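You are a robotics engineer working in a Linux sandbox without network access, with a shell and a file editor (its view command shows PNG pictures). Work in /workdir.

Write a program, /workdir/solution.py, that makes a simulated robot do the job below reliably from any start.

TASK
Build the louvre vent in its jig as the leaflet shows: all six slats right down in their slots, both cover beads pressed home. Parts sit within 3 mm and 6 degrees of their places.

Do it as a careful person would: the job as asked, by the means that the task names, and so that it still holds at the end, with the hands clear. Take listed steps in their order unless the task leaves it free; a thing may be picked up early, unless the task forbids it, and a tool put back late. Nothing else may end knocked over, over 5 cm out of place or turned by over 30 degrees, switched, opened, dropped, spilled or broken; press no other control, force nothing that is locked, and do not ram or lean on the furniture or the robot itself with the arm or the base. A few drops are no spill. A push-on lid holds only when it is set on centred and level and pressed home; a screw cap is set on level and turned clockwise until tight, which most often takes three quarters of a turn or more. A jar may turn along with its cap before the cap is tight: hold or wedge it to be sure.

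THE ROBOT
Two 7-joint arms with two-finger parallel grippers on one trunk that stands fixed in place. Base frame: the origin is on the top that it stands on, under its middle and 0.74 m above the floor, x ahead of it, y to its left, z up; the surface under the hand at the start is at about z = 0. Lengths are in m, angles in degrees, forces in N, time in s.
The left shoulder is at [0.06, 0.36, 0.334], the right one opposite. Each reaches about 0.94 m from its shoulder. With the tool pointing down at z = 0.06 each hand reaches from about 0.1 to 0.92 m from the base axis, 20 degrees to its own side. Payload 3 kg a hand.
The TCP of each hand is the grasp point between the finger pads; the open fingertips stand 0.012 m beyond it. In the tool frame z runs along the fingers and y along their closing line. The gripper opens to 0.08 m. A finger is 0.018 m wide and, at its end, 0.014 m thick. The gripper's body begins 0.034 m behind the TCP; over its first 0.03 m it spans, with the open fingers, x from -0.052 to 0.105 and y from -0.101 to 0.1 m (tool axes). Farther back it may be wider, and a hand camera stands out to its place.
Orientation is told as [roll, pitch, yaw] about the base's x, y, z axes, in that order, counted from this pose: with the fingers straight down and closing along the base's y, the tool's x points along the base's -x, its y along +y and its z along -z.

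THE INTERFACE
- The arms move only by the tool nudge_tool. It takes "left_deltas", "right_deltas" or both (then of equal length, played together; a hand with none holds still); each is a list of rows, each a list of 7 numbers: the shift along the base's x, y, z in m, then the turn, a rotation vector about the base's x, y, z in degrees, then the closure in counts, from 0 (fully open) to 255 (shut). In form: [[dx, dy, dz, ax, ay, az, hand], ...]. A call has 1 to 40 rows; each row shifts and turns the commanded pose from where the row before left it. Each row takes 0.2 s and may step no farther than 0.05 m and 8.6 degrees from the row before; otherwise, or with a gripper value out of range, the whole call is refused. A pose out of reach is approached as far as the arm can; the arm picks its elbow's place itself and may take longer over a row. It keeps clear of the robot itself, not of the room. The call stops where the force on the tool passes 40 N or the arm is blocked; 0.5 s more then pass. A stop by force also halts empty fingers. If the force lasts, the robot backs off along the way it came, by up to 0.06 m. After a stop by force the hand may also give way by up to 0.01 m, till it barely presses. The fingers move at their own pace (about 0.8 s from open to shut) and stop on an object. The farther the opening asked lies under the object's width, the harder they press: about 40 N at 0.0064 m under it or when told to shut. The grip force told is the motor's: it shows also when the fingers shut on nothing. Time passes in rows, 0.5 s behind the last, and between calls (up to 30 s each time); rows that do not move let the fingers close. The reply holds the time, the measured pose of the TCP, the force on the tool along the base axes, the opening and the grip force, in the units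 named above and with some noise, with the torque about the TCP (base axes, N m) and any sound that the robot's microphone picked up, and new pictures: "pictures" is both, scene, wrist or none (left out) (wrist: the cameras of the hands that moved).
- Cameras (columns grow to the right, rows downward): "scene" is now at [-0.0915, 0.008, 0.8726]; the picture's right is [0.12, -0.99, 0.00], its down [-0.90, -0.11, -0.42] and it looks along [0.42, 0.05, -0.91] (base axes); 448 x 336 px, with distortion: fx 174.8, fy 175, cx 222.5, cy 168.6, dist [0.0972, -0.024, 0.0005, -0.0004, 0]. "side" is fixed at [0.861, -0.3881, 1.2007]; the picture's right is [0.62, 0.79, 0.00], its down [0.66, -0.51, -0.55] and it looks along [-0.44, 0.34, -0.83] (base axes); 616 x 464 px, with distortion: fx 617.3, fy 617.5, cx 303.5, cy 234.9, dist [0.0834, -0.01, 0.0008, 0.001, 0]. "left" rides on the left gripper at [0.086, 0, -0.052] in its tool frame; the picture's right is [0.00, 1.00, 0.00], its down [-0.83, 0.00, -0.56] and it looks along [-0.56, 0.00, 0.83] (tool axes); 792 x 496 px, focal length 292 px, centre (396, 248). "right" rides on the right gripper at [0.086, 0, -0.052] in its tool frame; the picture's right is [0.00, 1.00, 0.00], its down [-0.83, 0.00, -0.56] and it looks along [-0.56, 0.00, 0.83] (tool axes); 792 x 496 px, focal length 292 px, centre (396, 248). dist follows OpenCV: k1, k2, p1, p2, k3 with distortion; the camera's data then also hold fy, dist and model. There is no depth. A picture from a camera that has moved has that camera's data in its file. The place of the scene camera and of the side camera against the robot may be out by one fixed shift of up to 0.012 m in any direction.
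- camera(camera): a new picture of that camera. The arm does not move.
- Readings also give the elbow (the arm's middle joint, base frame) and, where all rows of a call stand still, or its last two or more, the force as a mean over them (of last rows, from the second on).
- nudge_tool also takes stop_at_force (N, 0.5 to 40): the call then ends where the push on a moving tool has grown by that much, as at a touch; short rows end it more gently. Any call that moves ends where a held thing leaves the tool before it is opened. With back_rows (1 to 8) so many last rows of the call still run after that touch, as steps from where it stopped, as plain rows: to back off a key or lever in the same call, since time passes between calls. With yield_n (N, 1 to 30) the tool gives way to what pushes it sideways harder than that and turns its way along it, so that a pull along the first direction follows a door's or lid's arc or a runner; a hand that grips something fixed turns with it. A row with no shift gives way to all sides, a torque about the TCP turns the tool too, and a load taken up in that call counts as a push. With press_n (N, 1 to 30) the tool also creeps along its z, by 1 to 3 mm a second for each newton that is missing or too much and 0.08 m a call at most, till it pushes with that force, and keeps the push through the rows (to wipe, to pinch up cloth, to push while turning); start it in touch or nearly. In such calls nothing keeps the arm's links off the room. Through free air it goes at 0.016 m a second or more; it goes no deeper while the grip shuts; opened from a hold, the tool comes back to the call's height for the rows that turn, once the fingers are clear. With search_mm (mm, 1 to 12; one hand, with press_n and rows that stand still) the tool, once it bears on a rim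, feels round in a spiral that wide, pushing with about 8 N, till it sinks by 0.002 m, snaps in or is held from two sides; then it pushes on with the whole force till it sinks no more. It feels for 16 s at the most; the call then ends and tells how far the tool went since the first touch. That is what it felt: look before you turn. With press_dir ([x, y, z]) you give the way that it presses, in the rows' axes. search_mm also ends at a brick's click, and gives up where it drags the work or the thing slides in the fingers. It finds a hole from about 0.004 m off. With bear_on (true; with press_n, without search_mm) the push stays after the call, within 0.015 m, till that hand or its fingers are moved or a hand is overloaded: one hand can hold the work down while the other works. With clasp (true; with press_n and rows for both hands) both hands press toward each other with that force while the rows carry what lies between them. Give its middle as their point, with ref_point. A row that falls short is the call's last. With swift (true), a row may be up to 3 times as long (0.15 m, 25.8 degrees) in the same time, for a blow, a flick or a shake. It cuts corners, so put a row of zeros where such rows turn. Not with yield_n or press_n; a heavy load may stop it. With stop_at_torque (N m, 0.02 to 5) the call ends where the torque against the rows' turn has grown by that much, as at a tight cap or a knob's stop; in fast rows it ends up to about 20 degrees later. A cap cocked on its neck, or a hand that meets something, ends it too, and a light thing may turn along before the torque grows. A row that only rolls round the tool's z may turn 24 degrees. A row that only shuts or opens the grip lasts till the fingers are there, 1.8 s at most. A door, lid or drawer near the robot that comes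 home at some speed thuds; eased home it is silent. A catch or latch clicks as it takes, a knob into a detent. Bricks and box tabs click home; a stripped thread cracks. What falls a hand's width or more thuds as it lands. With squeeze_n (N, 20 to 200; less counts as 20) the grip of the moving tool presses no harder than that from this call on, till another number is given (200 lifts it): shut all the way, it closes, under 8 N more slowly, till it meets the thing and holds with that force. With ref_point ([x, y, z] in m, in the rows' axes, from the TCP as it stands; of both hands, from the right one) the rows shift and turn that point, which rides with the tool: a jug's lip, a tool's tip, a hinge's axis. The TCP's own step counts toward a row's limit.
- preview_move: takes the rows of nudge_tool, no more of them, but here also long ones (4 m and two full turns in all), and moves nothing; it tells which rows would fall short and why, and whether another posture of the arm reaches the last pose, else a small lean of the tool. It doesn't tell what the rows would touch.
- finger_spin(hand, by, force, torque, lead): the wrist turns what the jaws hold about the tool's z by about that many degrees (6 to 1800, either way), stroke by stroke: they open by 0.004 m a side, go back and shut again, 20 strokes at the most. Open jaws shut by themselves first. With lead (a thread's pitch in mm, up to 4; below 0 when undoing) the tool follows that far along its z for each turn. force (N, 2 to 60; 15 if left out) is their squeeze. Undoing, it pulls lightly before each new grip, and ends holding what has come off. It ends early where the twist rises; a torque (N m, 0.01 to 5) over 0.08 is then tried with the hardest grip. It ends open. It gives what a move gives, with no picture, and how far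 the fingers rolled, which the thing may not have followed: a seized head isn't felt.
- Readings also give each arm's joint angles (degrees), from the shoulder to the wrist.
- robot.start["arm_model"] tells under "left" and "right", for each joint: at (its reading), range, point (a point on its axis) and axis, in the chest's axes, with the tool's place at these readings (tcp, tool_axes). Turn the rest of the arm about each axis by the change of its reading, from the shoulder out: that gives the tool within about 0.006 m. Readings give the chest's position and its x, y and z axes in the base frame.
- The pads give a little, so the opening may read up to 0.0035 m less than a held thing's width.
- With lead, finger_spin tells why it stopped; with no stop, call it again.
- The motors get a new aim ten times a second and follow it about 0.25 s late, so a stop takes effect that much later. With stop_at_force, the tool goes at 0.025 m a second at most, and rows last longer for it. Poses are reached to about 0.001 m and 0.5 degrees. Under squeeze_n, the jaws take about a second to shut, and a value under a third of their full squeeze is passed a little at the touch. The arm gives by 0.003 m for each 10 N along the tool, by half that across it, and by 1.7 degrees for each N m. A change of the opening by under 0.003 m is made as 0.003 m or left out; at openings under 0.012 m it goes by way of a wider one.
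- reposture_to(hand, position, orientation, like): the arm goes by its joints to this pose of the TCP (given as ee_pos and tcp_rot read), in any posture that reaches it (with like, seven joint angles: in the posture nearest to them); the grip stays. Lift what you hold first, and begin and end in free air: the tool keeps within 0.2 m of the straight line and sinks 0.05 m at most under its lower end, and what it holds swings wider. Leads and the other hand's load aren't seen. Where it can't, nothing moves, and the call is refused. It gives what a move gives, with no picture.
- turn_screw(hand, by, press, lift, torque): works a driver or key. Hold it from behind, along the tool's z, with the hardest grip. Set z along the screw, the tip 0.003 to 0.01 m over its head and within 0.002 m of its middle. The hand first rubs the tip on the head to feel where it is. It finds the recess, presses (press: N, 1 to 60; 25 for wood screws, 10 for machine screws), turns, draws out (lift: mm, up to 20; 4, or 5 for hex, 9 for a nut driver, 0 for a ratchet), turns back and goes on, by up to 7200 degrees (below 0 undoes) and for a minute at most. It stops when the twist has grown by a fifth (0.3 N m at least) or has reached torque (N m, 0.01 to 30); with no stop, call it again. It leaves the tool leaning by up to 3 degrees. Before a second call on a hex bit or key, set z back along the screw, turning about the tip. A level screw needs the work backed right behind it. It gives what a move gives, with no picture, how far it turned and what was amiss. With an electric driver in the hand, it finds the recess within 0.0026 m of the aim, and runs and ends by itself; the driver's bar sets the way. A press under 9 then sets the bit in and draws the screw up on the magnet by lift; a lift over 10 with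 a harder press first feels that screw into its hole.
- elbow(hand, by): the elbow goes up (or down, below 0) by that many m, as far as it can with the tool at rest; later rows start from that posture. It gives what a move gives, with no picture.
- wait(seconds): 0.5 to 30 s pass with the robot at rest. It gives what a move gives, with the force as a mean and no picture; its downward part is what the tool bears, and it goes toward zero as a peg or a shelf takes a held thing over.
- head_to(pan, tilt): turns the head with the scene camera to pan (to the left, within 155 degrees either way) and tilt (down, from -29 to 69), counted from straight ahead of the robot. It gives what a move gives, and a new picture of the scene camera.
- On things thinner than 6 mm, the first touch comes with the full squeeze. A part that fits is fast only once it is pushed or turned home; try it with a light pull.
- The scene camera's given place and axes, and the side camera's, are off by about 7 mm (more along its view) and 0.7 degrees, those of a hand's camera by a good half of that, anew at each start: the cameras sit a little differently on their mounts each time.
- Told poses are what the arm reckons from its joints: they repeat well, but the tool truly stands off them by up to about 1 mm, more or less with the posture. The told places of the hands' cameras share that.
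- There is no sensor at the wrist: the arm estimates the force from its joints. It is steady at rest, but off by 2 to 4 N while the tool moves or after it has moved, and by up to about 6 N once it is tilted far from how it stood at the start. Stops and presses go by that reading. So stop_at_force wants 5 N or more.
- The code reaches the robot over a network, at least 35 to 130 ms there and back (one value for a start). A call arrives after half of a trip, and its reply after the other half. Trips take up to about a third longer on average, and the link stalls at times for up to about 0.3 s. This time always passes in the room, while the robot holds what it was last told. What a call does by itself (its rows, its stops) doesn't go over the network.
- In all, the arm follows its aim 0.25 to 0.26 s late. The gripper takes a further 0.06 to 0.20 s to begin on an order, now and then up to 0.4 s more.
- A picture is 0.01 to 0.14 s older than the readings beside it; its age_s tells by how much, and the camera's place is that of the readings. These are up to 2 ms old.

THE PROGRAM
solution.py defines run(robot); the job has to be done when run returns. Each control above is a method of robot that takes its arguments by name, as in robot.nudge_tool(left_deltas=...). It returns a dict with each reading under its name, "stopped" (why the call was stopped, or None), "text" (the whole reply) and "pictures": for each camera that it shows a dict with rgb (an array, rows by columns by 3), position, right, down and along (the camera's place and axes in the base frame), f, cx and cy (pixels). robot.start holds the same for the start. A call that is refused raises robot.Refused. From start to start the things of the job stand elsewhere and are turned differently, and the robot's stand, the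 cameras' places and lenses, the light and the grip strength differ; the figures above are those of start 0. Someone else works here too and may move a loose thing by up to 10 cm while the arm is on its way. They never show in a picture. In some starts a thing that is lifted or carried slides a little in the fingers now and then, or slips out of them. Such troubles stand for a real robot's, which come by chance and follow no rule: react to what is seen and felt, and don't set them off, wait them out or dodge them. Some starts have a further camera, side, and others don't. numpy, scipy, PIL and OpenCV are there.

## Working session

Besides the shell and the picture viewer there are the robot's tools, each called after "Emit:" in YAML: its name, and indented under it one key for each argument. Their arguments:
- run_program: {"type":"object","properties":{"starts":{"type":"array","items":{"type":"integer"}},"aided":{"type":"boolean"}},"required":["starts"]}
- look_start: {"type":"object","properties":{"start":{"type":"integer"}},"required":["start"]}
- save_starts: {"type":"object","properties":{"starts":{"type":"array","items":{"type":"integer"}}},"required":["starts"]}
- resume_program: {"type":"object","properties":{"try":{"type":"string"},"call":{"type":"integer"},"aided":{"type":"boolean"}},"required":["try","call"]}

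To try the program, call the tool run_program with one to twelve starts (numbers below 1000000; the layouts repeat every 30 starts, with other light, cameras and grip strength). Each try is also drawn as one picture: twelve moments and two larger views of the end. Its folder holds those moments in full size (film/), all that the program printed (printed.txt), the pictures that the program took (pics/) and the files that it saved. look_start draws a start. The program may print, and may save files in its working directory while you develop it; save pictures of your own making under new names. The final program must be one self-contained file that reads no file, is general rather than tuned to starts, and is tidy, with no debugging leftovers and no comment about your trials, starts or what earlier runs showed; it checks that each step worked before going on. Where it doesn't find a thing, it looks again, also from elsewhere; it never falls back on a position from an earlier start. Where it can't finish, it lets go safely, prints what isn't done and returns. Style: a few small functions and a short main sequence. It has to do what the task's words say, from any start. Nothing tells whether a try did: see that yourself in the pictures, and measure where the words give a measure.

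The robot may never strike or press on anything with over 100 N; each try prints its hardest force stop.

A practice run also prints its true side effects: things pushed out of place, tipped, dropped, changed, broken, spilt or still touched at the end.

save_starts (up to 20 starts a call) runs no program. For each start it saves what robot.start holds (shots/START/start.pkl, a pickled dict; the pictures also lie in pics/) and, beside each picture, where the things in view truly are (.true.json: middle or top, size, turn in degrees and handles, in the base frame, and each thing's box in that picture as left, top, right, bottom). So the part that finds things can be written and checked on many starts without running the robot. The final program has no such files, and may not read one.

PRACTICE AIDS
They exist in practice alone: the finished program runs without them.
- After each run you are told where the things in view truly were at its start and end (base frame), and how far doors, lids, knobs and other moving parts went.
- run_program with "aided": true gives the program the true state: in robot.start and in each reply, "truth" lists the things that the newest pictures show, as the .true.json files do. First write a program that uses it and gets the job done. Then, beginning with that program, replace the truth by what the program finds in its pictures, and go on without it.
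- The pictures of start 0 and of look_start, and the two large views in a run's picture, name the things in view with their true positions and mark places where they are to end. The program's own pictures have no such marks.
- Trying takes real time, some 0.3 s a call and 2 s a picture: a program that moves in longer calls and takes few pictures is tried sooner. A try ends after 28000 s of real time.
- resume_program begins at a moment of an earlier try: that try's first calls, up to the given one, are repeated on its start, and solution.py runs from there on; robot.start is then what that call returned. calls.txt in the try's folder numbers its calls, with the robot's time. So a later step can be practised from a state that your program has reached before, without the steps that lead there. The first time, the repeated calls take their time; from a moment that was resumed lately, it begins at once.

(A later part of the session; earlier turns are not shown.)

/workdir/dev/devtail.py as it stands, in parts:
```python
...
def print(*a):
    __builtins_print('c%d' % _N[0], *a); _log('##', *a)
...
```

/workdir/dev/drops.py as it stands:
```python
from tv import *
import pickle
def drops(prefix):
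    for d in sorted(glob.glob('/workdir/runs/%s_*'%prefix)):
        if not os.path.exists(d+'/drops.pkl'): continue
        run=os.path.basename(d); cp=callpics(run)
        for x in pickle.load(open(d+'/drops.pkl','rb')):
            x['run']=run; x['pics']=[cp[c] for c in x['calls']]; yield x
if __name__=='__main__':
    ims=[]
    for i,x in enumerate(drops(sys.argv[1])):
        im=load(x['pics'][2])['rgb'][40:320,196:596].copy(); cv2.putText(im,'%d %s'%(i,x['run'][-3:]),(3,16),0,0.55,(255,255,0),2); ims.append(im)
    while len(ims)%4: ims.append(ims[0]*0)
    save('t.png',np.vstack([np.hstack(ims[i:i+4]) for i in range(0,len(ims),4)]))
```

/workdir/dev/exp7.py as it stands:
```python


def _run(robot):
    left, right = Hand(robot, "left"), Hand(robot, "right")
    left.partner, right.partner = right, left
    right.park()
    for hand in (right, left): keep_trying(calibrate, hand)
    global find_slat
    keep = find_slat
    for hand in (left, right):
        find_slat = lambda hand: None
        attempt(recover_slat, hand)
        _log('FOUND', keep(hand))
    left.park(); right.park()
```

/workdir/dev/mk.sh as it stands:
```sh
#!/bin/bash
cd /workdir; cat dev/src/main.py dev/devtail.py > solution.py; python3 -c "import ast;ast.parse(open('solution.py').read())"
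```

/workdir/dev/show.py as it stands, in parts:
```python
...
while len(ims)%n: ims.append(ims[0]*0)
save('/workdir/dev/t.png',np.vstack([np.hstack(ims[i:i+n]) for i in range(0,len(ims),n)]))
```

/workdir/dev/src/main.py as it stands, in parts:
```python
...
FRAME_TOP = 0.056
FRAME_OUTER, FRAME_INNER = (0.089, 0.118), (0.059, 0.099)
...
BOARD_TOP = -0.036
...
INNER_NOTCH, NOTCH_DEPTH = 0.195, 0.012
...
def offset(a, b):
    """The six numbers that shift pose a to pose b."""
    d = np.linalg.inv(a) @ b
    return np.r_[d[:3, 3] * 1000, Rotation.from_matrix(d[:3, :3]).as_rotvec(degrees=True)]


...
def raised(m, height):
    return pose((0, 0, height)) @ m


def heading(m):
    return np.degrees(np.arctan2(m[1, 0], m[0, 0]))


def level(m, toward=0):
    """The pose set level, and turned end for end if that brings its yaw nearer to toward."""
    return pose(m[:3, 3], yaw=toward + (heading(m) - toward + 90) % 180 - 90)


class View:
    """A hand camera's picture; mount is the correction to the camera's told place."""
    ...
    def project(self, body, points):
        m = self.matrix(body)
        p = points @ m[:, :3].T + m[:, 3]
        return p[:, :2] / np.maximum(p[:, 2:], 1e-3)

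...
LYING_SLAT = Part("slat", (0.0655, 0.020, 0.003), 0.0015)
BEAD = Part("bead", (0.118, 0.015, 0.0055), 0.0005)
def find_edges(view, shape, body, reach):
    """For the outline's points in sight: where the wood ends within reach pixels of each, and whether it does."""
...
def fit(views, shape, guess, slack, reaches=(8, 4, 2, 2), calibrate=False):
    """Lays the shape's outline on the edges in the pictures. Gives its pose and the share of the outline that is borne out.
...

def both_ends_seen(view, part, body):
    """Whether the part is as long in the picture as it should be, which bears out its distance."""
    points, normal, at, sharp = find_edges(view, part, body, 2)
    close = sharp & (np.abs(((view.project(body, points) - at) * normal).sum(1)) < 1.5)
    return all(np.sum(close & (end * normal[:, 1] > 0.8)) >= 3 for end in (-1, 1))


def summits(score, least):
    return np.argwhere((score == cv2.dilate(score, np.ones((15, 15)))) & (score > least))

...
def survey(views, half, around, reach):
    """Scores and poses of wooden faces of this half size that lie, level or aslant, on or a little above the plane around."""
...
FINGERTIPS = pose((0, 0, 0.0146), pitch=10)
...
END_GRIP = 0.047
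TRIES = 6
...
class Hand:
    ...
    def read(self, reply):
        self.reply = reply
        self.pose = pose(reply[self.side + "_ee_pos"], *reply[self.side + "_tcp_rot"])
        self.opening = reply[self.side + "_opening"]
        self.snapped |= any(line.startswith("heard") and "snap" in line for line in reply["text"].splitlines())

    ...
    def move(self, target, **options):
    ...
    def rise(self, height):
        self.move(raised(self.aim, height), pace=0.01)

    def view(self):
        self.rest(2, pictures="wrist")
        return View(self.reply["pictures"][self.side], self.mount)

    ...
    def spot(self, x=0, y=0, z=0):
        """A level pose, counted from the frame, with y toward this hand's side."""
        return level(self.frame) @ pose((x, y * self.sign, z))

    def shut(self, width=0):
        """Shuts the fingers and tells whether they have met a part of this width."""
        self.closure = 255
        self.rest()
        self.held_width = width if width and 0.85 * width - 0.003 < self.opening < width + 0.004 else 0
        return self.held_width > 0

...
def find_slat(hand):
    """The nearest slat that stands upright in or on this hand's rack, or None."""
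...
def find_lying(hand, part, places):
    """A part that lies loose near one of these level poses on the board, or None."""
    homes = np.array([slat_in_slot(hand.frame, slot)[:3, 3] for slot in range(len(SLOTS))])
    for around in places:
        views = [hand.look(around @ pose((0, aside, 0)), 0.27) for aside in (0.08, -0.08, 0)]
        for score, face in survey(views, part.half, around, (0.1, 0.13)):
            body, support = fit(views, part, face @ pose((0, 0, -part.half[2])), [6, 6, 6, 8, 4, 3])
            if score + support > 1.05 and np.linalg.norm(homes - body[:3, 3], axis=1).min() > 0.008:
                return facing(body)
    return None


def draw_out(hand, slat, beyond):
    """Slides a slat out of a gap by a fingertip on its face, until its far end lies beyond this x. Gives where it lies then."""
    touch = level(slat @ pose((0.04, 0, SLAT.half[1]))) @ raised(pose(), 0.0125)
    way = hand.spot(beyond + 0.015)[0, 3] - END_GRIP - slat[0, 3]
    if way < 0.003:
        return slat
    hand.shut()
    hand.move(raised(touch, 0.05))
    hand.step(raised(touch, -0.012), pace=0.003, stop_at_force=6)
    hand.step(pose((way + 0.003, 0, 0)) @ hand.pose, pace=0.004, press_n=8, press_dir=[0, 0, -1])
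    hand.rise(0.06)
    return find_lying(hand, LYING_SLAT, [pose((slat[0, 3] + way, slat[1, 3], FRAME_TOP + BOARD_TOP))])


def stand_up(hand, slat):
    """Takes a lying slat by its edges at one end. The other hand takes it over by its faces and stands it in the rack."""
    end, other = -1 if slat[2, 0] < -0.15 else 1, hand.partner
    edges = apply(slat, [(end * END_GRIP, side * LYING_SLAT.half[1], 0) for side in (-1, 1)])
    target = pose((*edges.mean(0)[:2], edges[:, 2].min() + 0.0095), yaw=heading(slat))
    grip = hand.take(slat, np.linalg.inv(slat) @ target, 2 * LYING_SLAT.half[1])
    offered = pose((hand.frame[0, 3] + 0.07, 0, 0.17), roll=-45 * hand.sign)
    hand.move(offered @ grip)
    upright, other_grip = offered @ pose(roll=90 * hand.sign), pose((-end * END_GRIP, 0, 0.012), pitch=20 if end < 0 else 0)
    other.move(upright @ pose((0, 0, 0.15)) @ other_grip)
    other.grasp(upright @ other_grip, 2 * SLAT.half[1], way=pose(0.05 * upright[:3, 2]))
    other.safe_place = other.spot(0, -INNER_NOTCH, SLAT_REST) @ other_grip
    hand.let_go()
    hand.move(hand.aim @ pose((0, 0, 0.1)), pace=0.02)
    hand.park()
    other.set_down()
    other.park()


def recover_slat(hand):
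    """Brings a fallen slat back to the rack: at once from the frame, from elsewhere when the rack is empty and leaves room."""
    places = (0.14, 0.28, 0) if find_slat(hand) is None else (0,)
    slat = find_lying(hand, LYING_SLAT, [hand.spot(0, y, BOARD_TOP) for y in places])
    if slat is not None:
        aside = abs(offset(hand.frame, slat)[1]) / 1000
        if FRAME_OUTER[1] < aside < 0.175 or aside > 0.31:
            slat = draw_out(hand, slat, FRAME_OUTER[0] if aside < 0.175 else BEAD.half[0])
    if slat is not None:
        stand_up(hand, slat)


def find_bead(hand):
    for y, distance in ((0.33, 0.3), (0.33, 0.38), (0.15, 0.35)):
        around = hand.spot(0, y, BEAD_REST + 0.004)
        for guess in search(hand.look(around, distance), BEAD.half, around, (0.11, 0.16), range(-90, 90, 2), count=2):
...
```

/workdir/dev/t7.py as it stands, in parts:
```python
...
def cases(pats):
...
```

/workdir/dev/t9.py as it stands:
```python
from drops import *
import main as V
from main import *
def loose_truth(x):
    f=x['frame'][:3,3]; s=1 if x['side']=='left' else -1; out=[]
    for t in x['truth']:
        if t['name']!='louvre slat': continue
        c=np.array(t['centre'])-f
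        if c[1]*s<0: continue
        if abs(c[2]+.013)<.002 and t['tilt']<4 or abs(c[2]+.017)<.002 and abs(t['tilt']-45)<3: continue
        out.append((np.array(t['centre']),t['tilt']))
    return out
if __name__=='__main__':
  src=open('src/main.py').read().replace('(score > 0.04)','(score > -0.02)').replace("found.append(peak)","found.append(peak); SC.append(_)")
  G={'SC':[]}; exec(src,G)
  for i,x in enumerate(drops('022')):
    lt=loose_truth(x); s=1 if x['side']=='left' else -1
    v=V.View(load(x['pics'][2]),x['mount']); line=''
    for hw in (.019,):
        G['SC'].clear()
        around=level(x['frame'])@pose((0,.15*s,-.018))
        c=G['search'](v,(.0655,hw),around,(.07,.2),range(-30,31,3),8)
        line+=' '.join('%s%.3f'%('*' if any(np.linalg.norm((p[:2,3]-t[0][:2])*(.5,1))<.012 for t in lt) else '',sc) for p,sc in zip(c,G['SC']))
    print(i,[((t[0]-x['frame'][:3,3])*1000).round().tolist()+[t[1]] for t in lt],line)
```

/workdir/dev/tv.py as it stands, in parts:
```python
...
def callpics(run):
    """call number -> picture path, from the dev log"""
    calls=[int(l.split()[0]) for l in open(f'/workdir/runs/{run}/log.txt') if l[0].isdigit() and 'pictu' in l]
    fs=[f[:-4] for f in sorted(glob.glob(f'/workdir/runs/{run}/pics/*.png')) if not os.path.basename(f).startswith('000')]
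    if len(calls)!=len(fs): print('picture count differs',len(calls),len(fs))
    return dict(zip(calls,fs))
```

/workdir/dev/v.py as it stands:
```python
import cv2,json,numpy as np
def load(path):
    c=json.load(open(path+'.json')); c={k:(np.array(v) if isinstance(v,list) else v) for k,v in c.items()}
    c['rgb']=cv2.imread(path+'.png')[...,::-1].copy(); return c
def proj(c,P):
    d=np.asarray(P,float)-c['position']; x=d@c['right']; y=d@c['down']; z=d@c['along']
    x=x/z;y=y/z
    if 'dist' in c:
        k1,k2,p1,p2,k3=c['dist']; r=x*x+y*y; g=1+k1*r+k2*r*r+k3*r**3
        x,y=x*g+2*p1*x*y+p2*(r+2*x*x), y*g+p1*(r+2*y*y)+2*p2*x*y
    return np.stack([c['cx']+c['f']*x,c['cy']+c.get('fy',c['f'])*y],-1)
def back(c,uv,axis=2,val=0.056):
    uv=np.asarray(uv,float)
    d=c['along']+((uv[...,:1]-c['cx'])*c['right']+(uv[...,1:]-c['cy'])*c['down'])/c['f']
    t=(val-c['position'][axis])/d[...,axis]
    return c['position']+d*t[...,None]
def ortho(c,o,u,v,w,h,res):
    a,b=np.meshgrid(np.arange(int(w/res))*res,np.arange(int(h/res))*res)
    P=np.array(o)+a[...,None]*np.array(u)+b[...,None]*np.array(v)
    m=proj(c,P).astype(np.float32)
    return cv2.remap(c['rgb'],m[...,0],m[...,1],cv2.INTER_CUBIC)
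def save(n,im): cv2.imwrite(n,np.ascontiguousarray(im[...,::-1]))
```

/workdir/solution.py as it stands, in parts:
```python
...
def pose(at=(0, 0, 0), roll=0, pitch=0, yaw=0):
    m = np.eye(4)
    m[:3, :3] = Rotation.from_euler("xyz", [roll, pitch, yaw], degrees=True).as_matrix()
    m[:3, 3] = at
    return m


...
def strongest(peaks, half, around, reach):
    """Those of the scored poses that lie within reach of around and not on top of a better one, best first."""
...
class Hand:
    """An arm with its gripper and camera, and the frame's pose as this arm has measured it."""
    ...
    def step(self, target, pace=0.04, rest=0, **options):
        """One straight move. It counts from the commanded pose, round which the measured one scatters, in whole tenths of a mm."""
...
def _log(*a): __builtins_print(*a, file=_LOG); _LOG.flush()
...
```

```bash
cd /workdir; sed -n '/^15 /,$p' runs/023_start140/log.txt | cut -c1-250 | head -70; ls runs/023_start140/pics | head -50 | tr '\n' ' '
```

```text
15 l nudge t130 n10 g0 pictu [360.6  58.9 177. ] [0.0, 21.2, -89.7] F [1.9, -1.0, 1.0] T [0.01, 0.24, 0.11] op80.1 [ 24   2  26 139 -18  56 -28] 
   fit frame [12, 13, 14, 15] sup 0.97 moved [ 0.39 -0.59 -0.07  0.01  0.03 -0.09] at [360.5 119.9  55.9] [0.  0.  0.3] ERR [ 0.5 -0.1 -0.1] true yaw -90.0 tilt 0 mount [ 1.92  2.62 -4.84  0.24 -0.27 -0.23]
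16 l nudge t134 n14 g0 pictu [422.9  63.7 163.1] [30.0, 18.5, 10.7] F [-0.3, -1.2, 0.8] T [-0.18, -0.06, -0.19] op80.1 [ 27  21  15 116 -10  79  53] 
   fit frame [12, 13, 14, 15, 16] sup 0.96 moved [-0.02  0.01 -0.95 -0.01  0.02 -0.01] at [360.5 119.9  55.1] [-0.   0.   0.3] ERR [ 0.5 -0.1 -0.9] true yaw -90.0 tilt 0 mount [ 1.83  2.62 -4.04  0.28 -0.25 -0.2 ]
17 l nudge t137 n10 g0 pictu [420.6 339.9 210. ] [-0.1, 20.9, 0.3] F [0.3, -0.9, -0.3] T [0.07, -0.04, -0.11] op80.1 [  5  -9  -2 146   1  64   2] 
18 l nudge t139 n6 g0 pictu [421.2 179.9 209.8] [-0.1, 20.9, 0.2] F [1.4, 0.8, 0.7] T [-0.14, 0.09, -0.06] op80.1 [ 15  -3   8 140  10  63  17] 
19 l nudge t140 n5 g0 pictu [421.6 260.5 209.8] [-0.1, 20.9, 0.2] F [1.3, -1.3, -1.5] T [-0.02, 0.07, -0.11] op80.1 [ 10  -7   3 144   6  64  10] 
   survey [17, 18, 19] [(0.8, [360.0, 270.0, 31.0]), (0.62, [285.0, 135.0, 51.0]), (0.56, [438.0, 162.0, 47.0])]
   fit slat [17, 18, 19] sup 0.98 moved [ 3.82  1.03  3.38 -1.95 -0.82  1.15] at [363.9 270.9  30.9] [-32.   -0.1   0.2] ERR [-0.1  0.9 -0.1] true yaw -90.0 tilt 63 
20 l nudge t162 n1 g255  [421.7 260.3 209.7] [0.0, 20.9, 0.2] F [1.2, -1.2, -1.5] T [-0.03, 0.07, -0.11] op0.0 [ 10  -7   3 144   6  64  10] 
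21 l nudge t163 n3 g255  [404.5 272.5  96.5] [0.1, 0.1, 0.4] F [1.7, 0.2, 1.5] T [-0.2, 0.13, 0.08] op0.0 [ 10   0   5 164   0  16  15] 
22 l nudge t168 n21 g255 stop_ [403.7 272.9  33.4] [0.1, 0.1, 0.4] F [1.1, -1.7, 1.5] T [0.07, -0.02, 0.02] op0.0 [ 12  15   1 162  -6   4  19] 
23 l nudge t169 n15 g255 press,press [412.5 273.   32.7] [0.1, 0.1, 0.4] F [1.5, 0.5, 0.5] T [-0.21, 0.14, -0.07] op7.3 [ 11  16   1 160  -6   5  18] stopped in row 4 (left hand): the force on the tool passed its limit at 69 N (the readings are from 
24 l nudge t171 n7 g255  [412.6 273.   92.3] [0.1, 0.1, 0.4] F [1.4, 1.0, -0.5] T [-0.14, 0.04, -0.07] op0.0 [  9   2   5 162  -1  16  15] 
25 l nudge t173 n6 g255 pictu [479.3 351.1 210.2] [0.2, 20.8, -0.1] F [-0.2, -1.4, -1.1] T [-0.11, -0.02, -0.09] op0.0 [  2   0  -1 135   0  66   1] 
26 l nudge t175 n7 g255 pictu [478.7 190.5 210.5] [-0.2, 20.8, -0.1] F [1.5, -0.2, 1.6] T [-0.02, 0.22, -0.09] op0.0 [ 11   4   8 130   7  66  16] 
27 l nudge t176 n5 g255 pictu [479.6 270.9 210.9] [-0.2, 20.8, -0.1] F [-0.7, -1.3, 0.6] T [-0.02, -0.15, -0.15] op0.0 [  7   1   4 134   4  66   8] 
   survey [25, 26, 27] [(0.59, [436.0, 169.0, 56.0])]
   fit slat [25, 26, 27] sup 0.71 moved [-2.26 -1.01  4.07  1.65 -0.8  -0.8 ] at [435.6 171.2  57.5] [-43.3  -1.1 -90. ] ERR [ 124.6 -106.8   34.5] true yaw -1.0 tilt 90 
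28 l nudge t200 n14 g63  [435.8 217.6  92.6] [0.1, 0.1, 90.0] F [0.6, -1.0, 2.5] T [0.04, 0.08, 0.04] op59.8 [ 16   6   5 156  -1  18 112] 
29 l nudge t202 n11 g63 stop_ [436.  217.4  68.5] [0.3, 0.0, 90.0] F [0.5, 0.8, 0.9] T [-0.18, -0.06, -0.01] op59.8 [ 17  11   4 155  -2  14 112] stopped in row 9 (left hand): TOUCH
30 l nudge t203 n1 g16  [436.  217.4  68.4] [0.2, 0.1, 90.0] F [0.6, 0.7, 0.6] T [-0.16, -0.02, 0.01] op74.9 [ 17  11   4 155  -2  14 112] 
31 l nudge t205 n5 g16  [436.2 217.9 108.3] [0.2, 0.1, 90.0] F [0.3, -0.7, 0.0] T [0.03, -0.04, -0.15] op74.9 [ 16   3   4 156   0  21 111] 
## recover_slat: the fingers did not close on the part
32 r nudge t206 n2 g0  [ 419.6 -439.4  359.8] [0.0, 17.0, 0.0] F [-0.4, 0.0, -2.0] T [-0.19, 0.24, -0.03] op80.1 [-20 -22   8 135  -1  84 -12] 
33 r nudge t207 n1 g0  [ 419.7 -439.4  359.4] [0.0, 17.0, -0.1] F [-0.4, -0.1, -2.0] T [-0.19, 0.23, -0.03] op80.1 [-20 -22   8 135  -1  84 -12] 
34 r nudge t208 n1 g0  [ 420.  -439.6  339.3] [0.0, 17.1, -0.1] F [-1.1, 0.1, 0.6] T [-0.08, -0.1, -0.02] op80.1 [-20 -21   8 137  -1  80 -12] 
35 l nudge t208 n2 g16  [435.5 218.1 128.1] [0.2, 0.1, 90.0] F [0.4, -0.9, -1.3] T [0.02, 0.04, -0.02] op74.9 [ 16   0   4 156   0  25 110] 
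36 l nudge t212 n14 g16 pictu [420.9 370.6 180.8] [-0.3, 21.2, 0.4] F [-0.7, -0.3, 0.9] T [-0.08, -0.17, -0.22] op74.9 [  9  -6 -11 147  -1  59   0] 
   search 36 [[360.0, 413.0], [360.0, 365.0]]
37 l nudge t213 n3 g16 pictu [421.6 365.  155.7] [-0.3, 21.0, 0.4] F [0.3, 0.9, 0.8] T [-0.28, 0.1, 0.08] op74.9 [  9  -2 -10 148   0  55   0] 
   search 37 [[359.0, 366.0]]
   fit slat [37] sup 1.00 moved [ 1.08 -1.02  0.09  0.01  0.    0.02] at [360.4 364.9  42.1] [0.  0.  0.3] ERR [ 0.4 -0.1 -0.9] true yaw -90.0 tilt 0 
FOUND [[ 1.   -0.01  0.    0.36]
 [ 0.01  1.   -0.    0.36]
 [-0.    0.    1.    0.04]
 [ 0.    0.    0.    1.  ]]
38 l nudge t215 n5 g16  [421.  365.6 330.3] [-0.3, 20.9, 0.4] F [-0.1, -0.4, 0.5] T [-0.1, -0.13, -0.06] op74.9 [  8 -19  -9 137  -2  83   2] 
39 l nudge t216 n2 g16  [420.  440.5 340.2] [-0.3, 17.2, -0.1] F [1.6, -1.4, -0.8] T [-0.02, 0.03, -0.02] op74.9 [  6 -22 -16 137  -8  81  -5] 
40 r nudge t220 n15 g0 pictu [421.5  60.9 210.2] [0.0, 21.0, -0.1] F [-0.2, -0.1, -1.1] T [-0.08, 0.21, -0.04] op80.1 [ 10  22  38 113   2  65  46] 
41 r nudge t222 n7 g0 pictu [ 421.9 -100.   210.1] [0.0, 21.0, -0.1] F [0.3, 2.0, -1.2] T [-0.3, 0.2, 0.09] op80.1 [ -2   3  34 133  10  63  26] 
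42 r nudge t223 n5 g0 pictu [421.7 -19.5 210.2] [0.0, 21.0, -0.1] F [0.4, -2.6, -0.7] T [0.1, 0.25, 0.02] op80.1 [  3  12  37 124   7  63  36] 
   survey [40, 41, 42] [(0.71, [364.0, -32.0, 27.0]), (0.61, [284.0, 104.0, 55.0]), (0.59, [439.0, 109.0, 47.0])]
   fit slat [40, 41, 42] sup 1.00 moved [-0.73  2.53  5.19  2.22  0.75  1.24] at [363.1 -30.6  30.7] [32.2 -0.  -0. ] ERR [ 0.1 -0.6 -0.3] true yaw -90.0 tilt 63 
43 r nudge t246 n1 g255  [421.7 -19.6 210.1] [0.0, 21.0, -0.1] F [0.5, -2.5, -0.4] T [0.07, 0.26, -0.01] op0.0 [  3  12  37 124   7  63  36] 
44 r nudge t247 n3 g255  [402.9 -32.1  95.1] [-0.1, 0.2, -0.3] F [-0.5, -1.1, -2.3] T [0.17, 0.05, 0.07] op0.0 [ 14  16  28 142 -18  25  56] 
45 r nudge t251 n21 g255 stop_ [403.  -31.8  52.7] [-0.1, 0.1, -0.2] F [-0.3, 0.4, 0.4] T [-0.28, 0.15, -0.16] op0.0 [ 18  23  22 140 -24  20  62] stopped in row 16 (right hand): TOUCH
46 r nudge t254 n15 g255 press,press [459.8 -30.9  38.2] [0.0, 0.0, -0.1] F [-7.7, -0.3, 10.7] T [-0.22, -0.23, -0.02] op0.0 [ 17  30  19 131 -25  23  57] 
47 r nudge t256 n7 g255  [460.2 -31.7  94.6] [0.0, 0.0, -0.1] F [0.2, -0.7, -3.1] T [0.05, 0.12, -0.02] op0.0 [ 13  21  25 133 -18  28  52] 
48 r nudge t257 n1 g255  [459.9 -31.1  98.4] [0.0, 0.0, -0.1] F [0.1, 0.6, -2.2] T [-0.12, 0.09, -0.1] op0.0 [ 13  21  25 133 -18  29  52] 
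49 r nudge t259 n6 g255 pictu [478.2  48.3 211.2] [0.1, 20.9, 0.1] F [-0.9, -0.6, -0.7] T [-0.01, -0.01, 0.05] op0.0 [ 11  26  33 104   0  69  43] 
50 r nudge t261 n6 g255 pictu [ 478.9 -110.6  210.3] [0.1, 20.9, 0.1] F [-1.6, 0.0, -0.4] T [-0.09, 0.03, -0.09] op0.0 [ -2  10  30 124   5  66  26] 
51 r nudge t262 n5 g255 pictu [478.7 -30.7 210.8] [0.1, 20.9, 0.1] F [-2.2, -1.9, -0.5] T [-0.08, -0.17, -0.07] op0.0 [  4  18  32 115   3  66  35] 
   survey [49, 50, 51] [(0.77, [395.0, -37.0, 24.0]), (0.57, [437.0, 51.0, 44.0]), (0.43, [381.0, -121.0, 36.0])]
   fit slat [49, 50, 51] sup 0.73 moved [  1.69   2.25   0.59 -15.77   0.14  -0.71] at [397.  -34.4  22.3] [-0.8  0.2  0.9] ERR [-0.   0.6 -0.7] true yaw 179.0 tilt 90 
52 r nudge t285 n6 g63  [444.3 -33.6  71.2] [-0.1, 0.0, 0.9] F [0.4, 0.3, -0.1] T [-0.02, 0.14, -0.16] op59.8 [ 15  23  22 135 -21  25  55] 
53 r nudge t286 n10 g63 stop_ [444.  -33.8  68. ] [0.0, 0.0, 0.9] F [-0.6, 1.0, -0.9] T [-0.11, 0.11, -0.05] op59.8 [ 15  24  22 135 -22  24  55] stopped in row 3 (right hand): TOUCH
54 r nudge t287 n1 g16  [444.1 -33.8  67.9] [-0.1, 0.0, 0.9] F [-0.8, 0.8, -0.8] T [-0.1, 0.06, -0.04] op74.9 [ 15  24  22 135 -22  24  55] 
55 r nudge t289 n5 g16  [443.7 -33.6 108.3] [-0.1, 0.0, 0.9] F [0.3, 0.6, -0.5] T [-0.35, 0.05, -0.14] op74.9 [ 13  17  26 136 -16  29  51] 
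## recover_slat: the fingers did not close on the part
56 l nudge t290 n3 g16  [419.4 439.9 360.2] [-0.2, 16.7, -0.1] F [-0.4, -0.8, -1.1] T [-0.08, -0.11, -0.09] op74.9 [  6 -23 -15 135  -8  84  -5] 
57 l nudge t291 n1 g16  [419.4 439.9 360. ] [-0.2, 16.8, -0.1] F [-0.5, -0.8, -1.1] T [-0.07, -0.12, -0.09] op74.9 [  6 -23 -15 135  -8  84  -5] 
58 l nudge t292 n1 g16  [419.6 439.9 340.1] [-0.2, 16.8, -0.1] F [1.3, -1.5, 1.7] T [0.06, 0.01, 0.0] op74.9 [  6 -22 -15 137  -8  81  -5] 
59 r nudge t293 n3 g16  [443.4 -33.6 127.9] [-0.1, 0.0, 0.9] F [-0.1, -0.9, -1.8] T [-0.22, 0.21, -0.05] op74.9 [ 12  14  28 137 -13  31  49] 
60 r nudge t294 n5 g16 pictu [ 422.  -130.1  181. ] [0.0, 21.1, 0.1] F [-1.0, 1.4, -0.4] T [-0.32, 0.06, 0.07] op74.9 [ -1   4  30 137  10  59  23] 
   search 60 [[359.0, -125.0], [361.0, -173.0]]
61 r nudge t296 n3 g16 pictu [ 420.8 -124.6  156.2] [0.0, 21.1, 0.0] F [-1.0, -1.2, -2.4] T [-0.02, 0.0, -0.02] op74.9 [  0   8  30 137   8  55  24] 
   search 61 [[360.0, -126.0]]
   fit slat [61] sup 0.94 moved [ 0.21  0.89 -0.19 -0.01  0.    0.02] at [ 360.2 -124.7   42.3] [-0.  0. -0.] ERR [ 0.2  0.3 -0.7] true yaw -90.0 tilt 0 
FOUND [[ 1.    0.    0.    0.36]
060_right.json 060_right.png 064_right.json 064_right.png 065_right.json 065_right.png 067_right.json 067_right.png 068_right.json 068_right.png 069_right.json 069_right.png 071_right.json 071_right.png 075_left.json 075_left.png 077_left.json 077_left.png 078_left.json 078_left.png 079_left.json 079_left.png 080_left.json 080_left.png 082_left.json 082_left.png 083_left.json 083_left.png 084_left.json 084_left.png 086_left.json 086_left.png 094_left.json 094_left.png 095_left.json 095_left.png 096_left.json 096_left.png 106_left.json 106_left.png 108_left.json 108_left.png 111_right.json 111_right.png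 112_right.json 112_right.png 113_right.json 113_right.png 122_right.json 122_right.png 
```

View /workdir/runs/023_start140/film.png

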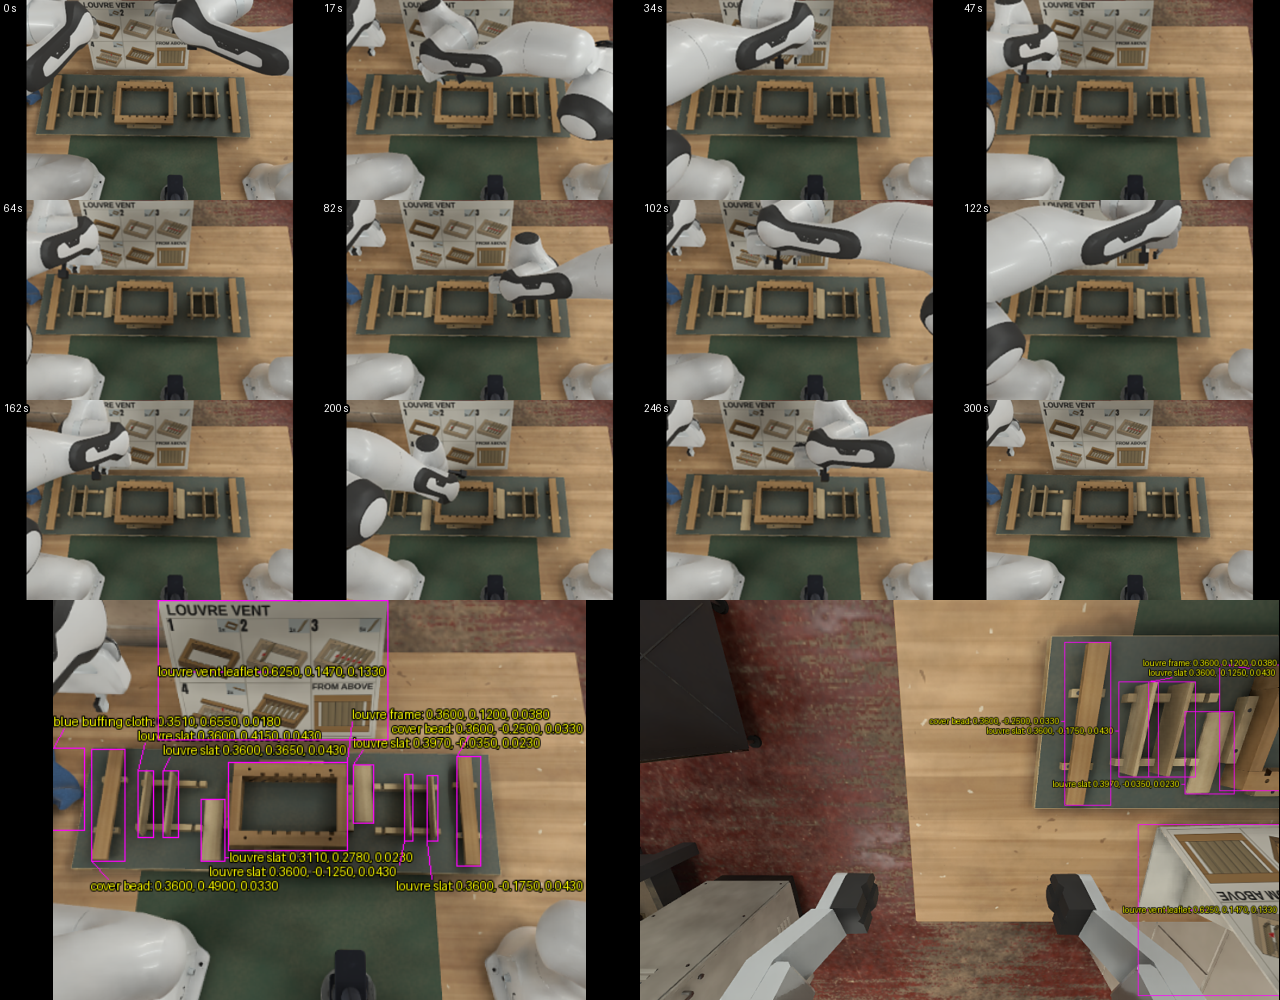

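```bash
cd /workdir; sed -n '60,70p' runs/023_start140/calls.txt; grep '^23 ' runs/023_start140/log.txt; cat > dev/exp8.py <<'EOF'


def _run(robot):
    h = Hand(robot, "left"); h.closure = 255
    def tr():
        t = min((t for t in _T[0] if t['name'] == 'louvre slat'), key=lambda t: abs(t['centre'][1] - 0.275))
        _log('   TRUE', t['centre'], t['yaw'], t['tilt'])
    h.step(pose((0.404, 0.2728, 0.058)), pace=0.01, rest=2, pictures='wrist'); tr()
    for z in (0.053, 0.049, 0.045, 0.041, 0.037, 0.0334):
        h.step(pose((0.404, 0.2728, z)), pace=0.003, rest=2, pictures='wrist', stop_at_force=15); tr()
    h.step(pose((0.412, 0.2728, z)), pace=0.003, rest=2, pictures='wrist', stop_at_force=15); tr()
EOF
dev/mk.sh; cat dev/exp8.py >> solution.py
```

```text
60 134.0 s nudge_tool
61 136.8 s nudge_tool
62 138.7 s nudge_tool
63 140.3 s nudge_tool
64 161.6 s nudge_tool
65 162.8 s nudge_tool
66 167.6 s nudge_tool
67 168.9 s nudge_tool
68 170.9 s nudge_tool
69 172.7 s nudge_tool
70 174.7 s nudge_tool
23 l nudge t169 n15 g255 press,press [412.5 273.   32.7] [0.1, 0.1, 0.4] F [1.5, 0.5, 0.5] T [-0.21, 0.14, -0.07] op7.3 [ 11  16   1 160  -6   5  18] stopped in row 4 (left hand): the force on the tool passed its limit at 69 N (the readings are from after the 
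```

Emit:
resume_program:
  try: "023_start140"
  call: 65
  aided: true

```text
start 140: the program ran to its end; ended at 175 s after 8 calls; force stops 0; side effects: none; picture: runs/024_start140/film.png
truly, at the start (base frame, m): louvre slat middle [0.36, 0.315, 0.043], turned -90.0 degrees; louvre slat middle [0.36, 0.365, 0.043], turned -90.0 degrees; louvre slat middle [0.36, 0.415, 0.043], turned -90.0 degrees; louvre slat middle [0.36, -0.075, 0.043], turned -90.0 degrees; louvre slat middle [0.36, -0.125, 0.043], turned -90.0 degrees; louvre slat middle [0.36, -0.175, 0.043], turned -90.0 degrees; cover bead middle [0.36, -0.25, 0.033], turned 0.0 degrees; cover bead middle [0.36, 0.49, 0.033], turned 0.0 degrees; louvre vent leaflet middle [0.625, 0.147, 0.133], turned -89.0 degrees; louvre frame middle [0.36, 0.12, 0.038], turned -90.0 degrees; louvre vent kit board middle [0.36, 0.12, 0.018], turned -90.0 degrees
truly, at the end (base frame, m): louvre slat middle [0.311, 0.278, 0.023], turned -1.0 degrees; louvre slat middle [0.36, 0.365, 0.043], turned -90.0 degrees; louvre slat middle [0.36, 0.415, 0.043], turned -90.0 degrees; louvre slat middle [0.363, -0.03, 0.031], turned -90.0 degrees; louvre slat middle [0.36, -0.125, 0.043], turned -90.0 degrees; louvre slat middle [0.36, -0.175, 0.043], turned -90.0 degrees; cover bead middle [0.36, -0.25, 0.033], turned 0.0 degrees; cover bead middle [0.36, 0.49, 0.033], turned 0.0 degrees; louvre frame middle [0.36, 0.12, 0.038], turned -90.0 degrees; louvre vent kit board middle [0.36, 0.12, 0.018], turned -90.0 degrees; louvre vent leaflet middle [0.625, 0.147, 0.133], turned -89.0 degrees; blue buffing cloth middle [0.351, 0.655, 0.018], its own corners [[0.242, 0.626, 0.001], [0.35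, 0.652, 0.001], [0.471, 0.722, 0.001], [0.374, 0.591, 0.001]], 26% lying open
```

```bash
cd /workdir; cat runs/024_start140/log.txt | cut -c1-200; cat > dev/sheet.py <<'EOF'
"""sheet.py RUN ncols x0 x1 y0 y1 scale [calls]"""
from tv import *
run=sys.argv[1]; n,x0,x1,y0,y1=map(int,sys.argv[2:7]); sc=float(sys.argv[7]); cp=callpics(run); ims=[]
for c in (map(int,sys.argv[8:]) if sys.argv[8:] else cp):
    im=cv2.resize(load(cp[c])['rgb'][y0:y1,x0:x1],None,fx=sc,fy=sc,interpolation=cv2.INTER_AREA if sc<1 else cv2.INTER_CUBIC); cv2.putText(im,str(c),(5,20),0,0.6,(255,255,0),2); ims.append(im)
while len(ims)%n: ims.append(ims[0]*0)
save('/workdir/dev/t.png',np.vstack([np.hstack(ims[i:i+n]) for i in range(0,len(ims),n)]))
EOF
cd dev; python3 sheet.py 024_start140 4 236 556 60 460 1
```

```text
1 l nudge t165 n6 g255 pictu [403.3 273.5  57. ] [-0.3, 0.2, -0.1] F [-0.1, 1.2, 0.7] T [-0.17, -0.07, -0.02] op0.0 [  9   9   4 163  -2   8  15] 
   TRUE [0.311, 0.278, 0.023] -1.0 90
2 l nudge t166 n4 g255 pictu,stop_ [404.1 273.3  52.2] [-0.3, 0.2, -0.1] F [-0.7, 2.0, 0.4] T [-0.34, -0.1, 0.0] op0.0 [  9  10   4 163  -3   7  16] 
   TRUE [0.311, 0.278, 0.023] -1.0 90
3 l nudge t167 n4 g255 pictu,stop_ [403.8 273.1  48.7] [0.0, -0.1, -0.1] F [0.9, -0.3, 1.1] T [-0.04, -0.02, -0.04] op0.0 [ 11  11   2 162  -4   6  17] 
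   TRUE [0.311, 0.278, 0.023] -1.0 90
4 l nudge t169 n4 g255 pictu,stop_ [404.1 273.   44.7] [0.0, -0.2, -0.1] F [0.7, -0.6, 0.7] T [0.01, 0.07, -0.05] op0.0 [ 11  12   2 162  -4   6  17] 
   TRUE [0.311, 0.278, 0.023] -1.0 90
5 l nudge t170 n4 g255 pictu,stop_ [404.  273.   41.2] [0.0, -0.1, -0.1] F [-0.2, -0.5, 1.8] T [0.03, -0.05, -0.03] op0.0 [ 11  13   2 162  -5   5  18] 
   TRUE [0.311, 0.278, 0.023] -1.0 90
6 l nudge t172 n4 g255 pictu,stop_ [404.1 273.   37. ] [0.0, -0.1, -0.1] F [0.3, -0.8, 2.6] T [0.07, -0.06, -0.03] op0.0 [ 12  14   1 162  -5   4  18] 
   TRUE [0.311, 0.278, 0.023] -1.0 90
7 l nudge t173 n4 g255 pictu,stop_ [403.9 273.   33.5] [0.0, -0.2, -0.1] F [0.9, -0.4, 1.6] T [-0.06, 0.07, 0.04] op0.0 [ 12  15   1 162  -5   3  18] 
   TRUE [0.311, 0.278, 0.023] -1.0 90
8 l nudge t175 n5 g255 pictu,stop_ [411.7 272.9  33.5] [0.0, -0.1, -0.1] F [-0.3, 0.5, 2.2] T [-0.18, -0.03, -0.07] op0.0 [ 11  15   1 160  -5   4  17] 
   TRUE [0.311, 0.278, 0.023] -1.0 90
```

View /workdir/dev/t.png

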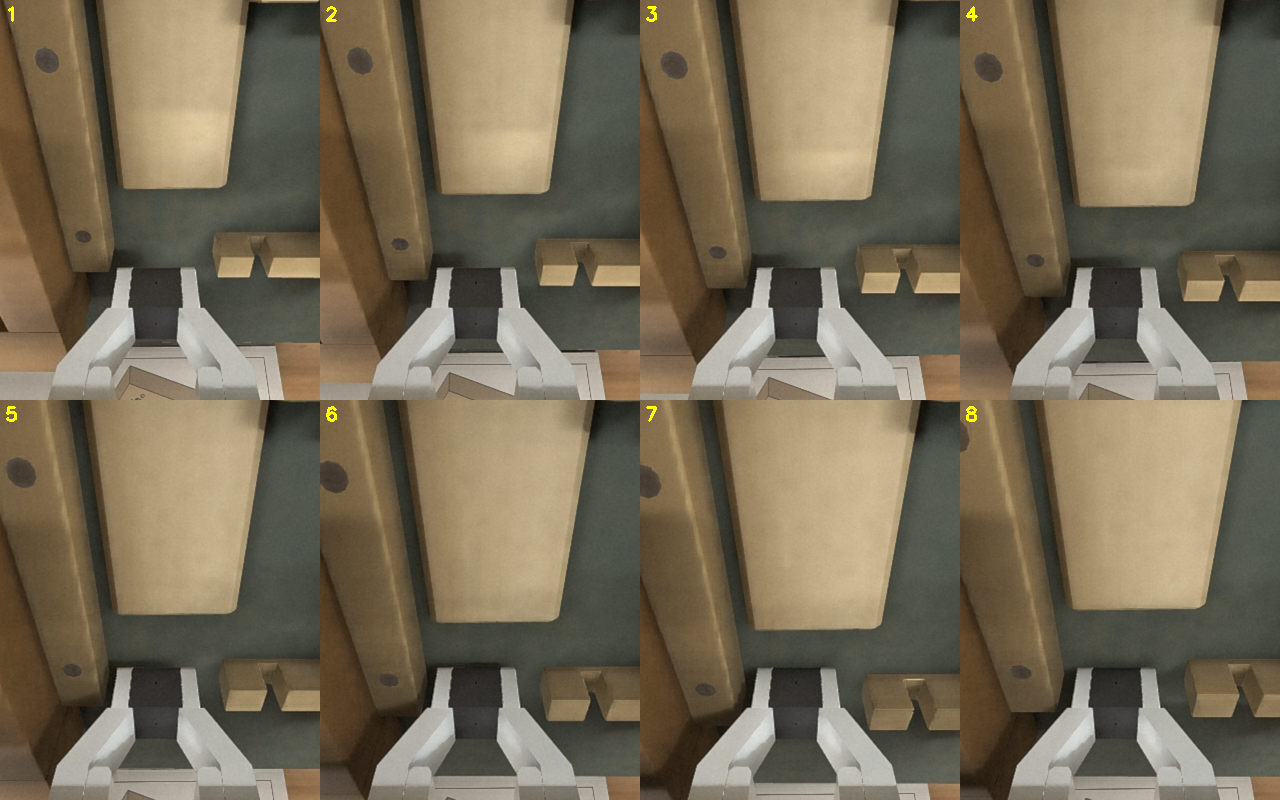

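```bash
cd /workdir/dev; cat > ed.py <<'EOF'
P='/workdir/dev/src/main.py'
s=open(P).read()
def rep(a,b,n=1):
    global s
    assert s.count(a)>=1,a
    if n: assert s.count(a)==n,(a,s.count(a))
    s=s.replace(a,b); open(P,'w').write(s)
def fn(name,new):
    """replace a top-level function"""
    global s
    i=s.index('\ndef %s('%name)+1; j=s.find('\n\n\n',i); j=len(s)-1 if j<0 else j
    s=s[:i]+new.strip('\n')+s[j:] if new.strip() else s[:i]+s[j+3:]
    open(P,'w').write(s)
def meth(name,new):
    global s
    i=s.index('\n    def %s('%name)+1; j=min(x for x in (s.find('\n\n    def ',i),s.find('\n\n\n',i)) if x>0)
    s=s[:i]+new.strip('\n')+s[j:]
    open(P,'w').write(s)
EOF
python3 - <<'EOF'
import ed
ed.fn('both_ends_seen','''
def both_ends_seen(view, part, body):
    """Whether the wood in the picture ends where the part should, which tells it from longer things and bears out its distance."""
    points, normal, at, sharp = find_edges(view, part, body, 2)
    axis = np.subtract(*view.project(body, 0.01 * np.array([(1, 0, 0), (-1, 0, 0)])))
    close = sharp & (np.abs(((view.project(body, points) - at) * normal).sum(1)) < 1.5)
    ends = [end * normal @ axis > 0.8 * np.linalg.norm(axis) for end in (-1, 1)]
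    return all(np.sum(close & end) >= max(3, 0.4 * np.sum(end)) for end in ends)
''')
ed.rep('''            if score + support > 1.05 and np.linalg.norm(homes - body[:3, 3], axis=1).min() > 0.008:
''','''            whole = sum(both_ends_seen(view, part, body) for view in views) >= 2
            if whole and score + support > 1.05 and np.linalg.norm(homes - body[:3, 3], axis=1).min() > 0.008:
''')
ed.fn('draw_out','''
def way_out(hand, slat):
    """How far along x a lying slat has to slide for a finger to fit between its far end and the frame or the bead."""
    x, y, z = offset(hand.spot(), slat)[:3] / 1000
    if z < -0.01 and FRAME_OUTER[1] < abs(y) < INNER_NOTCH - 0.02:
        return FRAME_OUTER[0] + 0.012 - END_GRIP - x
    return BEAD.half[0] + 0.012 - END_GRIP - x if abs(y) > 0.31 else 0


def draw_out(hand, slat, way):
    """Slides a lying slat along x by the fingertips on its face."""
    touch = level(slat @ pose((0.035, 0, LYING_SLAT.half[2]))) @ FINGERTIPS
    lowest = pose((*touch[:2, 3], FRAME_TOP + BOARD_TOP + 0.014)) @ pose(yaw=heading(touch), pitch=10)
    hand.shut()
    hand.move(raised(touch, 0.03))
    if hand.step(lowest, pace=0.002, stop_at_force=9):
        hand.step(pose((way, 0, 0)) @ hand.pose, pace=0.003, press_n=8, press_dir=[0, 0, -1])
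    hand.rise(0.06)
''')
ed.rep('''edges[:, 2].min() + 0.0095), yaw=heading(slat))''','''edges[:, 2].min() + 0.011), pitch=10, yaw=heading(slat))''')
ed.fn('recover_slat','''
def recover_slat(hand):
    """Brings a fallen slat back to the rack: at once from the frame, from elsewhere when the rack is empty and leaves room."""
    places = [(0, 0.14), (0, 0.28), (0, 0), (-0.08, 0.18), (0.08, 0.18)] if find_slat(hand) is None else [(0, 0)]
    places = [hand.spot(x, y, BOARD_TOP) for x, y in places]
    for _ in range(TRIES):
        slat = find_lying(hand, LYING_SLAT, places)
        if slat is None:
            return
        way = way_out(hand, slat)
        if way <= 0:
            return stand_up(hand, slat)
        draw_out(hand, slat, way + 0.006)
        places.insert(0, pose((slat[0, 3] + way, slat[1, 3], FRAME_TOP + BOARD_TOP)))
''')
EOF
cat > t13.py <<'EOF'
from t9 import *
import sys
def test(vs,around,tag,lt=()):
    out=[]
    for sc,p in V.survey(vs,V.LYING_SLAT.half,around,(.1,.13)):
        q,sup=V.fit(vs,V.LYING_SLAT,p@pose((0,0,-.003)),[6,6,6,8,4,3])
        ok=any(np.linalg.norm(q[:3,3]-t[0])<.007 for t in lt)
        out.append('%s%.2f/%.2f %s %s'%('*' if ok else '',sc,sup,''.join('+' if V.both_ends_seen(v,V.LYING_SLAT,q) else '-' for v in vs),offset(around,q).round().astype(int)))
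    print(tag,' | '.join(out),flush=True)
if __name__=='__main__':
  for i,x in enumerate(drops('022')):
    if i%2!=int(sys.argv[1]): continue
    s=1 if x['side']=='left' else -1
    test([V.View(load(p),x['mount']) for p in x['pics']],level(x['frame'])@pose((0,.15*s,-.036)),i,loose_truth(x))
EOF
(python3 t13.py 0 > /tmp/a.txt &  python3 t13.py 1 > /tmp/b.txt; wait); cat /tmp/a.txt /tmp/b.txt | sort -n; python3 - <<'EOF'
from t7 import *
n=0
for run,kind,pics,f,true,fr in cases(['022_*']):
    if kind!='slat rest': continue
    v=V.View(pics[0],f['mount']); r=[V.both_ends_seen(v,V.SLAT,V.fit([v],V.SLAT,V.raised(f['guess'],dz),[8,3,1,.5,.3,2])[0]) for dz in (0,.012,-.012)]
    n+=1
    if r!=[True,False,False]: print(run,f['calls'],r)
print(n)
EOF
```

```text
0 *0.82/1.00 +++ [  4   1  12 -32   0   0] | 0.60/0.70 --- [-73 -97  41  23 -29 -85] | 0.57/0.34 --- [ 72 -97  42 -15   6 -87]
1 *0.71/1.00 +++ [ 3 -1 12 32  0  0] | 0.54/0.57 --- [ 77 101  38  -5  18 -85] | 0.54/0.71 --- [-78 132  38  11 -11 -89]
2 *0.77/1.00 +++ [  3  -3  13 -34   0   0] | 0.56/0.76 --- [-69 -97  42  13 -15 -88] | 0.55/0.64 --- [  73 -106   28    1   14   86]
3 0.55/0.54 --- [-80 104  29  -6 -11  88] | 0.49/0.67 --- [ 79 133  33   6  11  88] | 0.41/0.34 --- [ 1 77 35 -8  0  0]
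4 *0.88/0.93 +++ [ 4 93 18 -2  0  2] | 0.56/0.27 --- [ -77 -107   27   -2  -17  -88] | 0.51/0.73 --- [ 74 -98  40  23  29  85]
5 *0.79/0.96 +++ [   1 -114   18    2    0    0] | 0.55/0.53 --- [ 80 133  29  32  38  81] | 0.55/0.56 --- [-79 102  33  -8 -13  88]
6 *0.84/0.91 +++ [ 18 -87  25   3 -20   1] | 0.61/0.48 --- [ -78 -109   23   11  -25  -83]
7 0.56/0.65 --- [ 74 132  37  23  28  85] | 0.53/0.71 --- [-69  99  42 -12 -16  88] | 0.50/0.11 --- [ 13 -85  22  -8  18  86]
8 *0.89/0.92 +++ [  0 102  19  -3   0  -2] | 0.58/0.64 --- [-74 -98  39  27 -25 -88] | 0.53/0.54 --- [  80 -132   30  -31   38  -81]
9 *0.73/0.89 ++- [ 13  66  31 -34 -11 -27] | 0.57/0.67 --- [-78 133  36  10 -11 -89] | 0.56/0.53 --- [ 79 131  31  31  39  80]
10 0.60/0.63 --- [-73 -97  39  22 -29 -84] | 0.55/0.56 --- [  79 -103   32  -13    4  -92] | 0.52/0.10 +-- [ 38 -90  37  15   3 -87]
11 0.52/0.56 --- [ 80 104  31  -3  12 -87] | 0.51/0.75 --- [-71  98  36  13 -11 -90]
12 0.59/0.53 --- [ -75 -106   32   14  -29  -81] | *0.58/0.60 +-+ [ 0  4  1 10  0  0] | 0.56/0.57 --- [  78 -103   34    3   16   86]
13 *0.73/0.92 +++ [  7 -11  10 -27   0   0] | 0.52/0.21 --- [-76 105  33  -6 -25  86] | 0.51/0.67 --- [ 75  99  36 -27  25 -88]
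14 *0.84/1.00 +++ [  5   3  12 -30   0  -1] | 0.61/0.60 --- [ -76 -103   32   20  -28  -84] | 0.56/0.57 --- [  79 -103   33    3   15   87]
15 *0.83/0.96 +++ [  7 -76  19   2   0  -1] | 0.55/0.71 --- [-78 132  37  11 -11 -90] | 0.51/0.60 --- [ 81 108  26  -1  12 -87]
16 *0.81/0.99 +++ [ -3   2  12 -31  -1   2] | 0.57/0.54 --- [ -75 -105   34   18  -30  -82] | 0.56/0.53 --- [  79 -134   34  -35   35  -85]
17 *0.75/0.65 +++ [10 -8  4 15  0  0] | 0.59/0.66 --- [-77 132  38  10 -11 -89] | 0.53/0.53 --- [ 80 132  30  31  38  81]
18 *0.64/0.61 +-+ [  4   9   6 -15  -2  -1] | 0.63/0.69 --- [ -70 -100   40    8  -16  -87] | 0.58/0.57 --- [  79 -105   31    3   15   86]
19 0.58/0.71 --- [  75 -133   35  -24   26  -87] | 0.57/0.55 --- [-73 -98  36  21 -18 -90]
20 0.53/0.69 --- [-77 133  37  13  -9 -91] | 0.51/0.32 --- [ 73  98  39  -6  12 -93] | 0.42/0.09 -+- [ 19 -91  20  14   3 -87]
21 *0.57/0.64 +++ [ 6  6 -2 22  0  0] | 0.56/0.57 --- [-69 -97  42  12 -15 -88] | 0.51/0.53 --- [  79 -133   35  -36   35  -85]
22 *0.75/0.68 +++ [ 1 -8  3 15  0  0] | 0.56/0.65 +-- [-75 133  35  25 -25 -88] | 0.51/0.71 --- [75 99 34 22 28 85]
70
```

```bash
cd /workdir/dev; python3 - <<'EOF'
import ed
ed.rep("strongest(peaks, half, around, reach)[:3]","strongest(peaks, half, around, reach)[:6]")
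EOF
./mk.sh; cat exp7.py >> ../solution.py
cat > lg.sh <<'EOF'
#!/bin/bash
# lg.sh RUN from to : compact log
awk -v a=$2 -v b=${3:-99999} '/^[0-9]/{n=$1} n>=a && n<=b' /workdir/runs/$1/log.txt | sed -E 's/ nudge//; s/ T \[[^]]*\]//; s/ moved \[[^]]*\]//; s/ +/ /g; s/stopped in row/STOP/; s/\((left|right) hand\): //' | cut -c1-${W:-190}
EOF
chmod +x lg.sh
```

```text
(no output)
```

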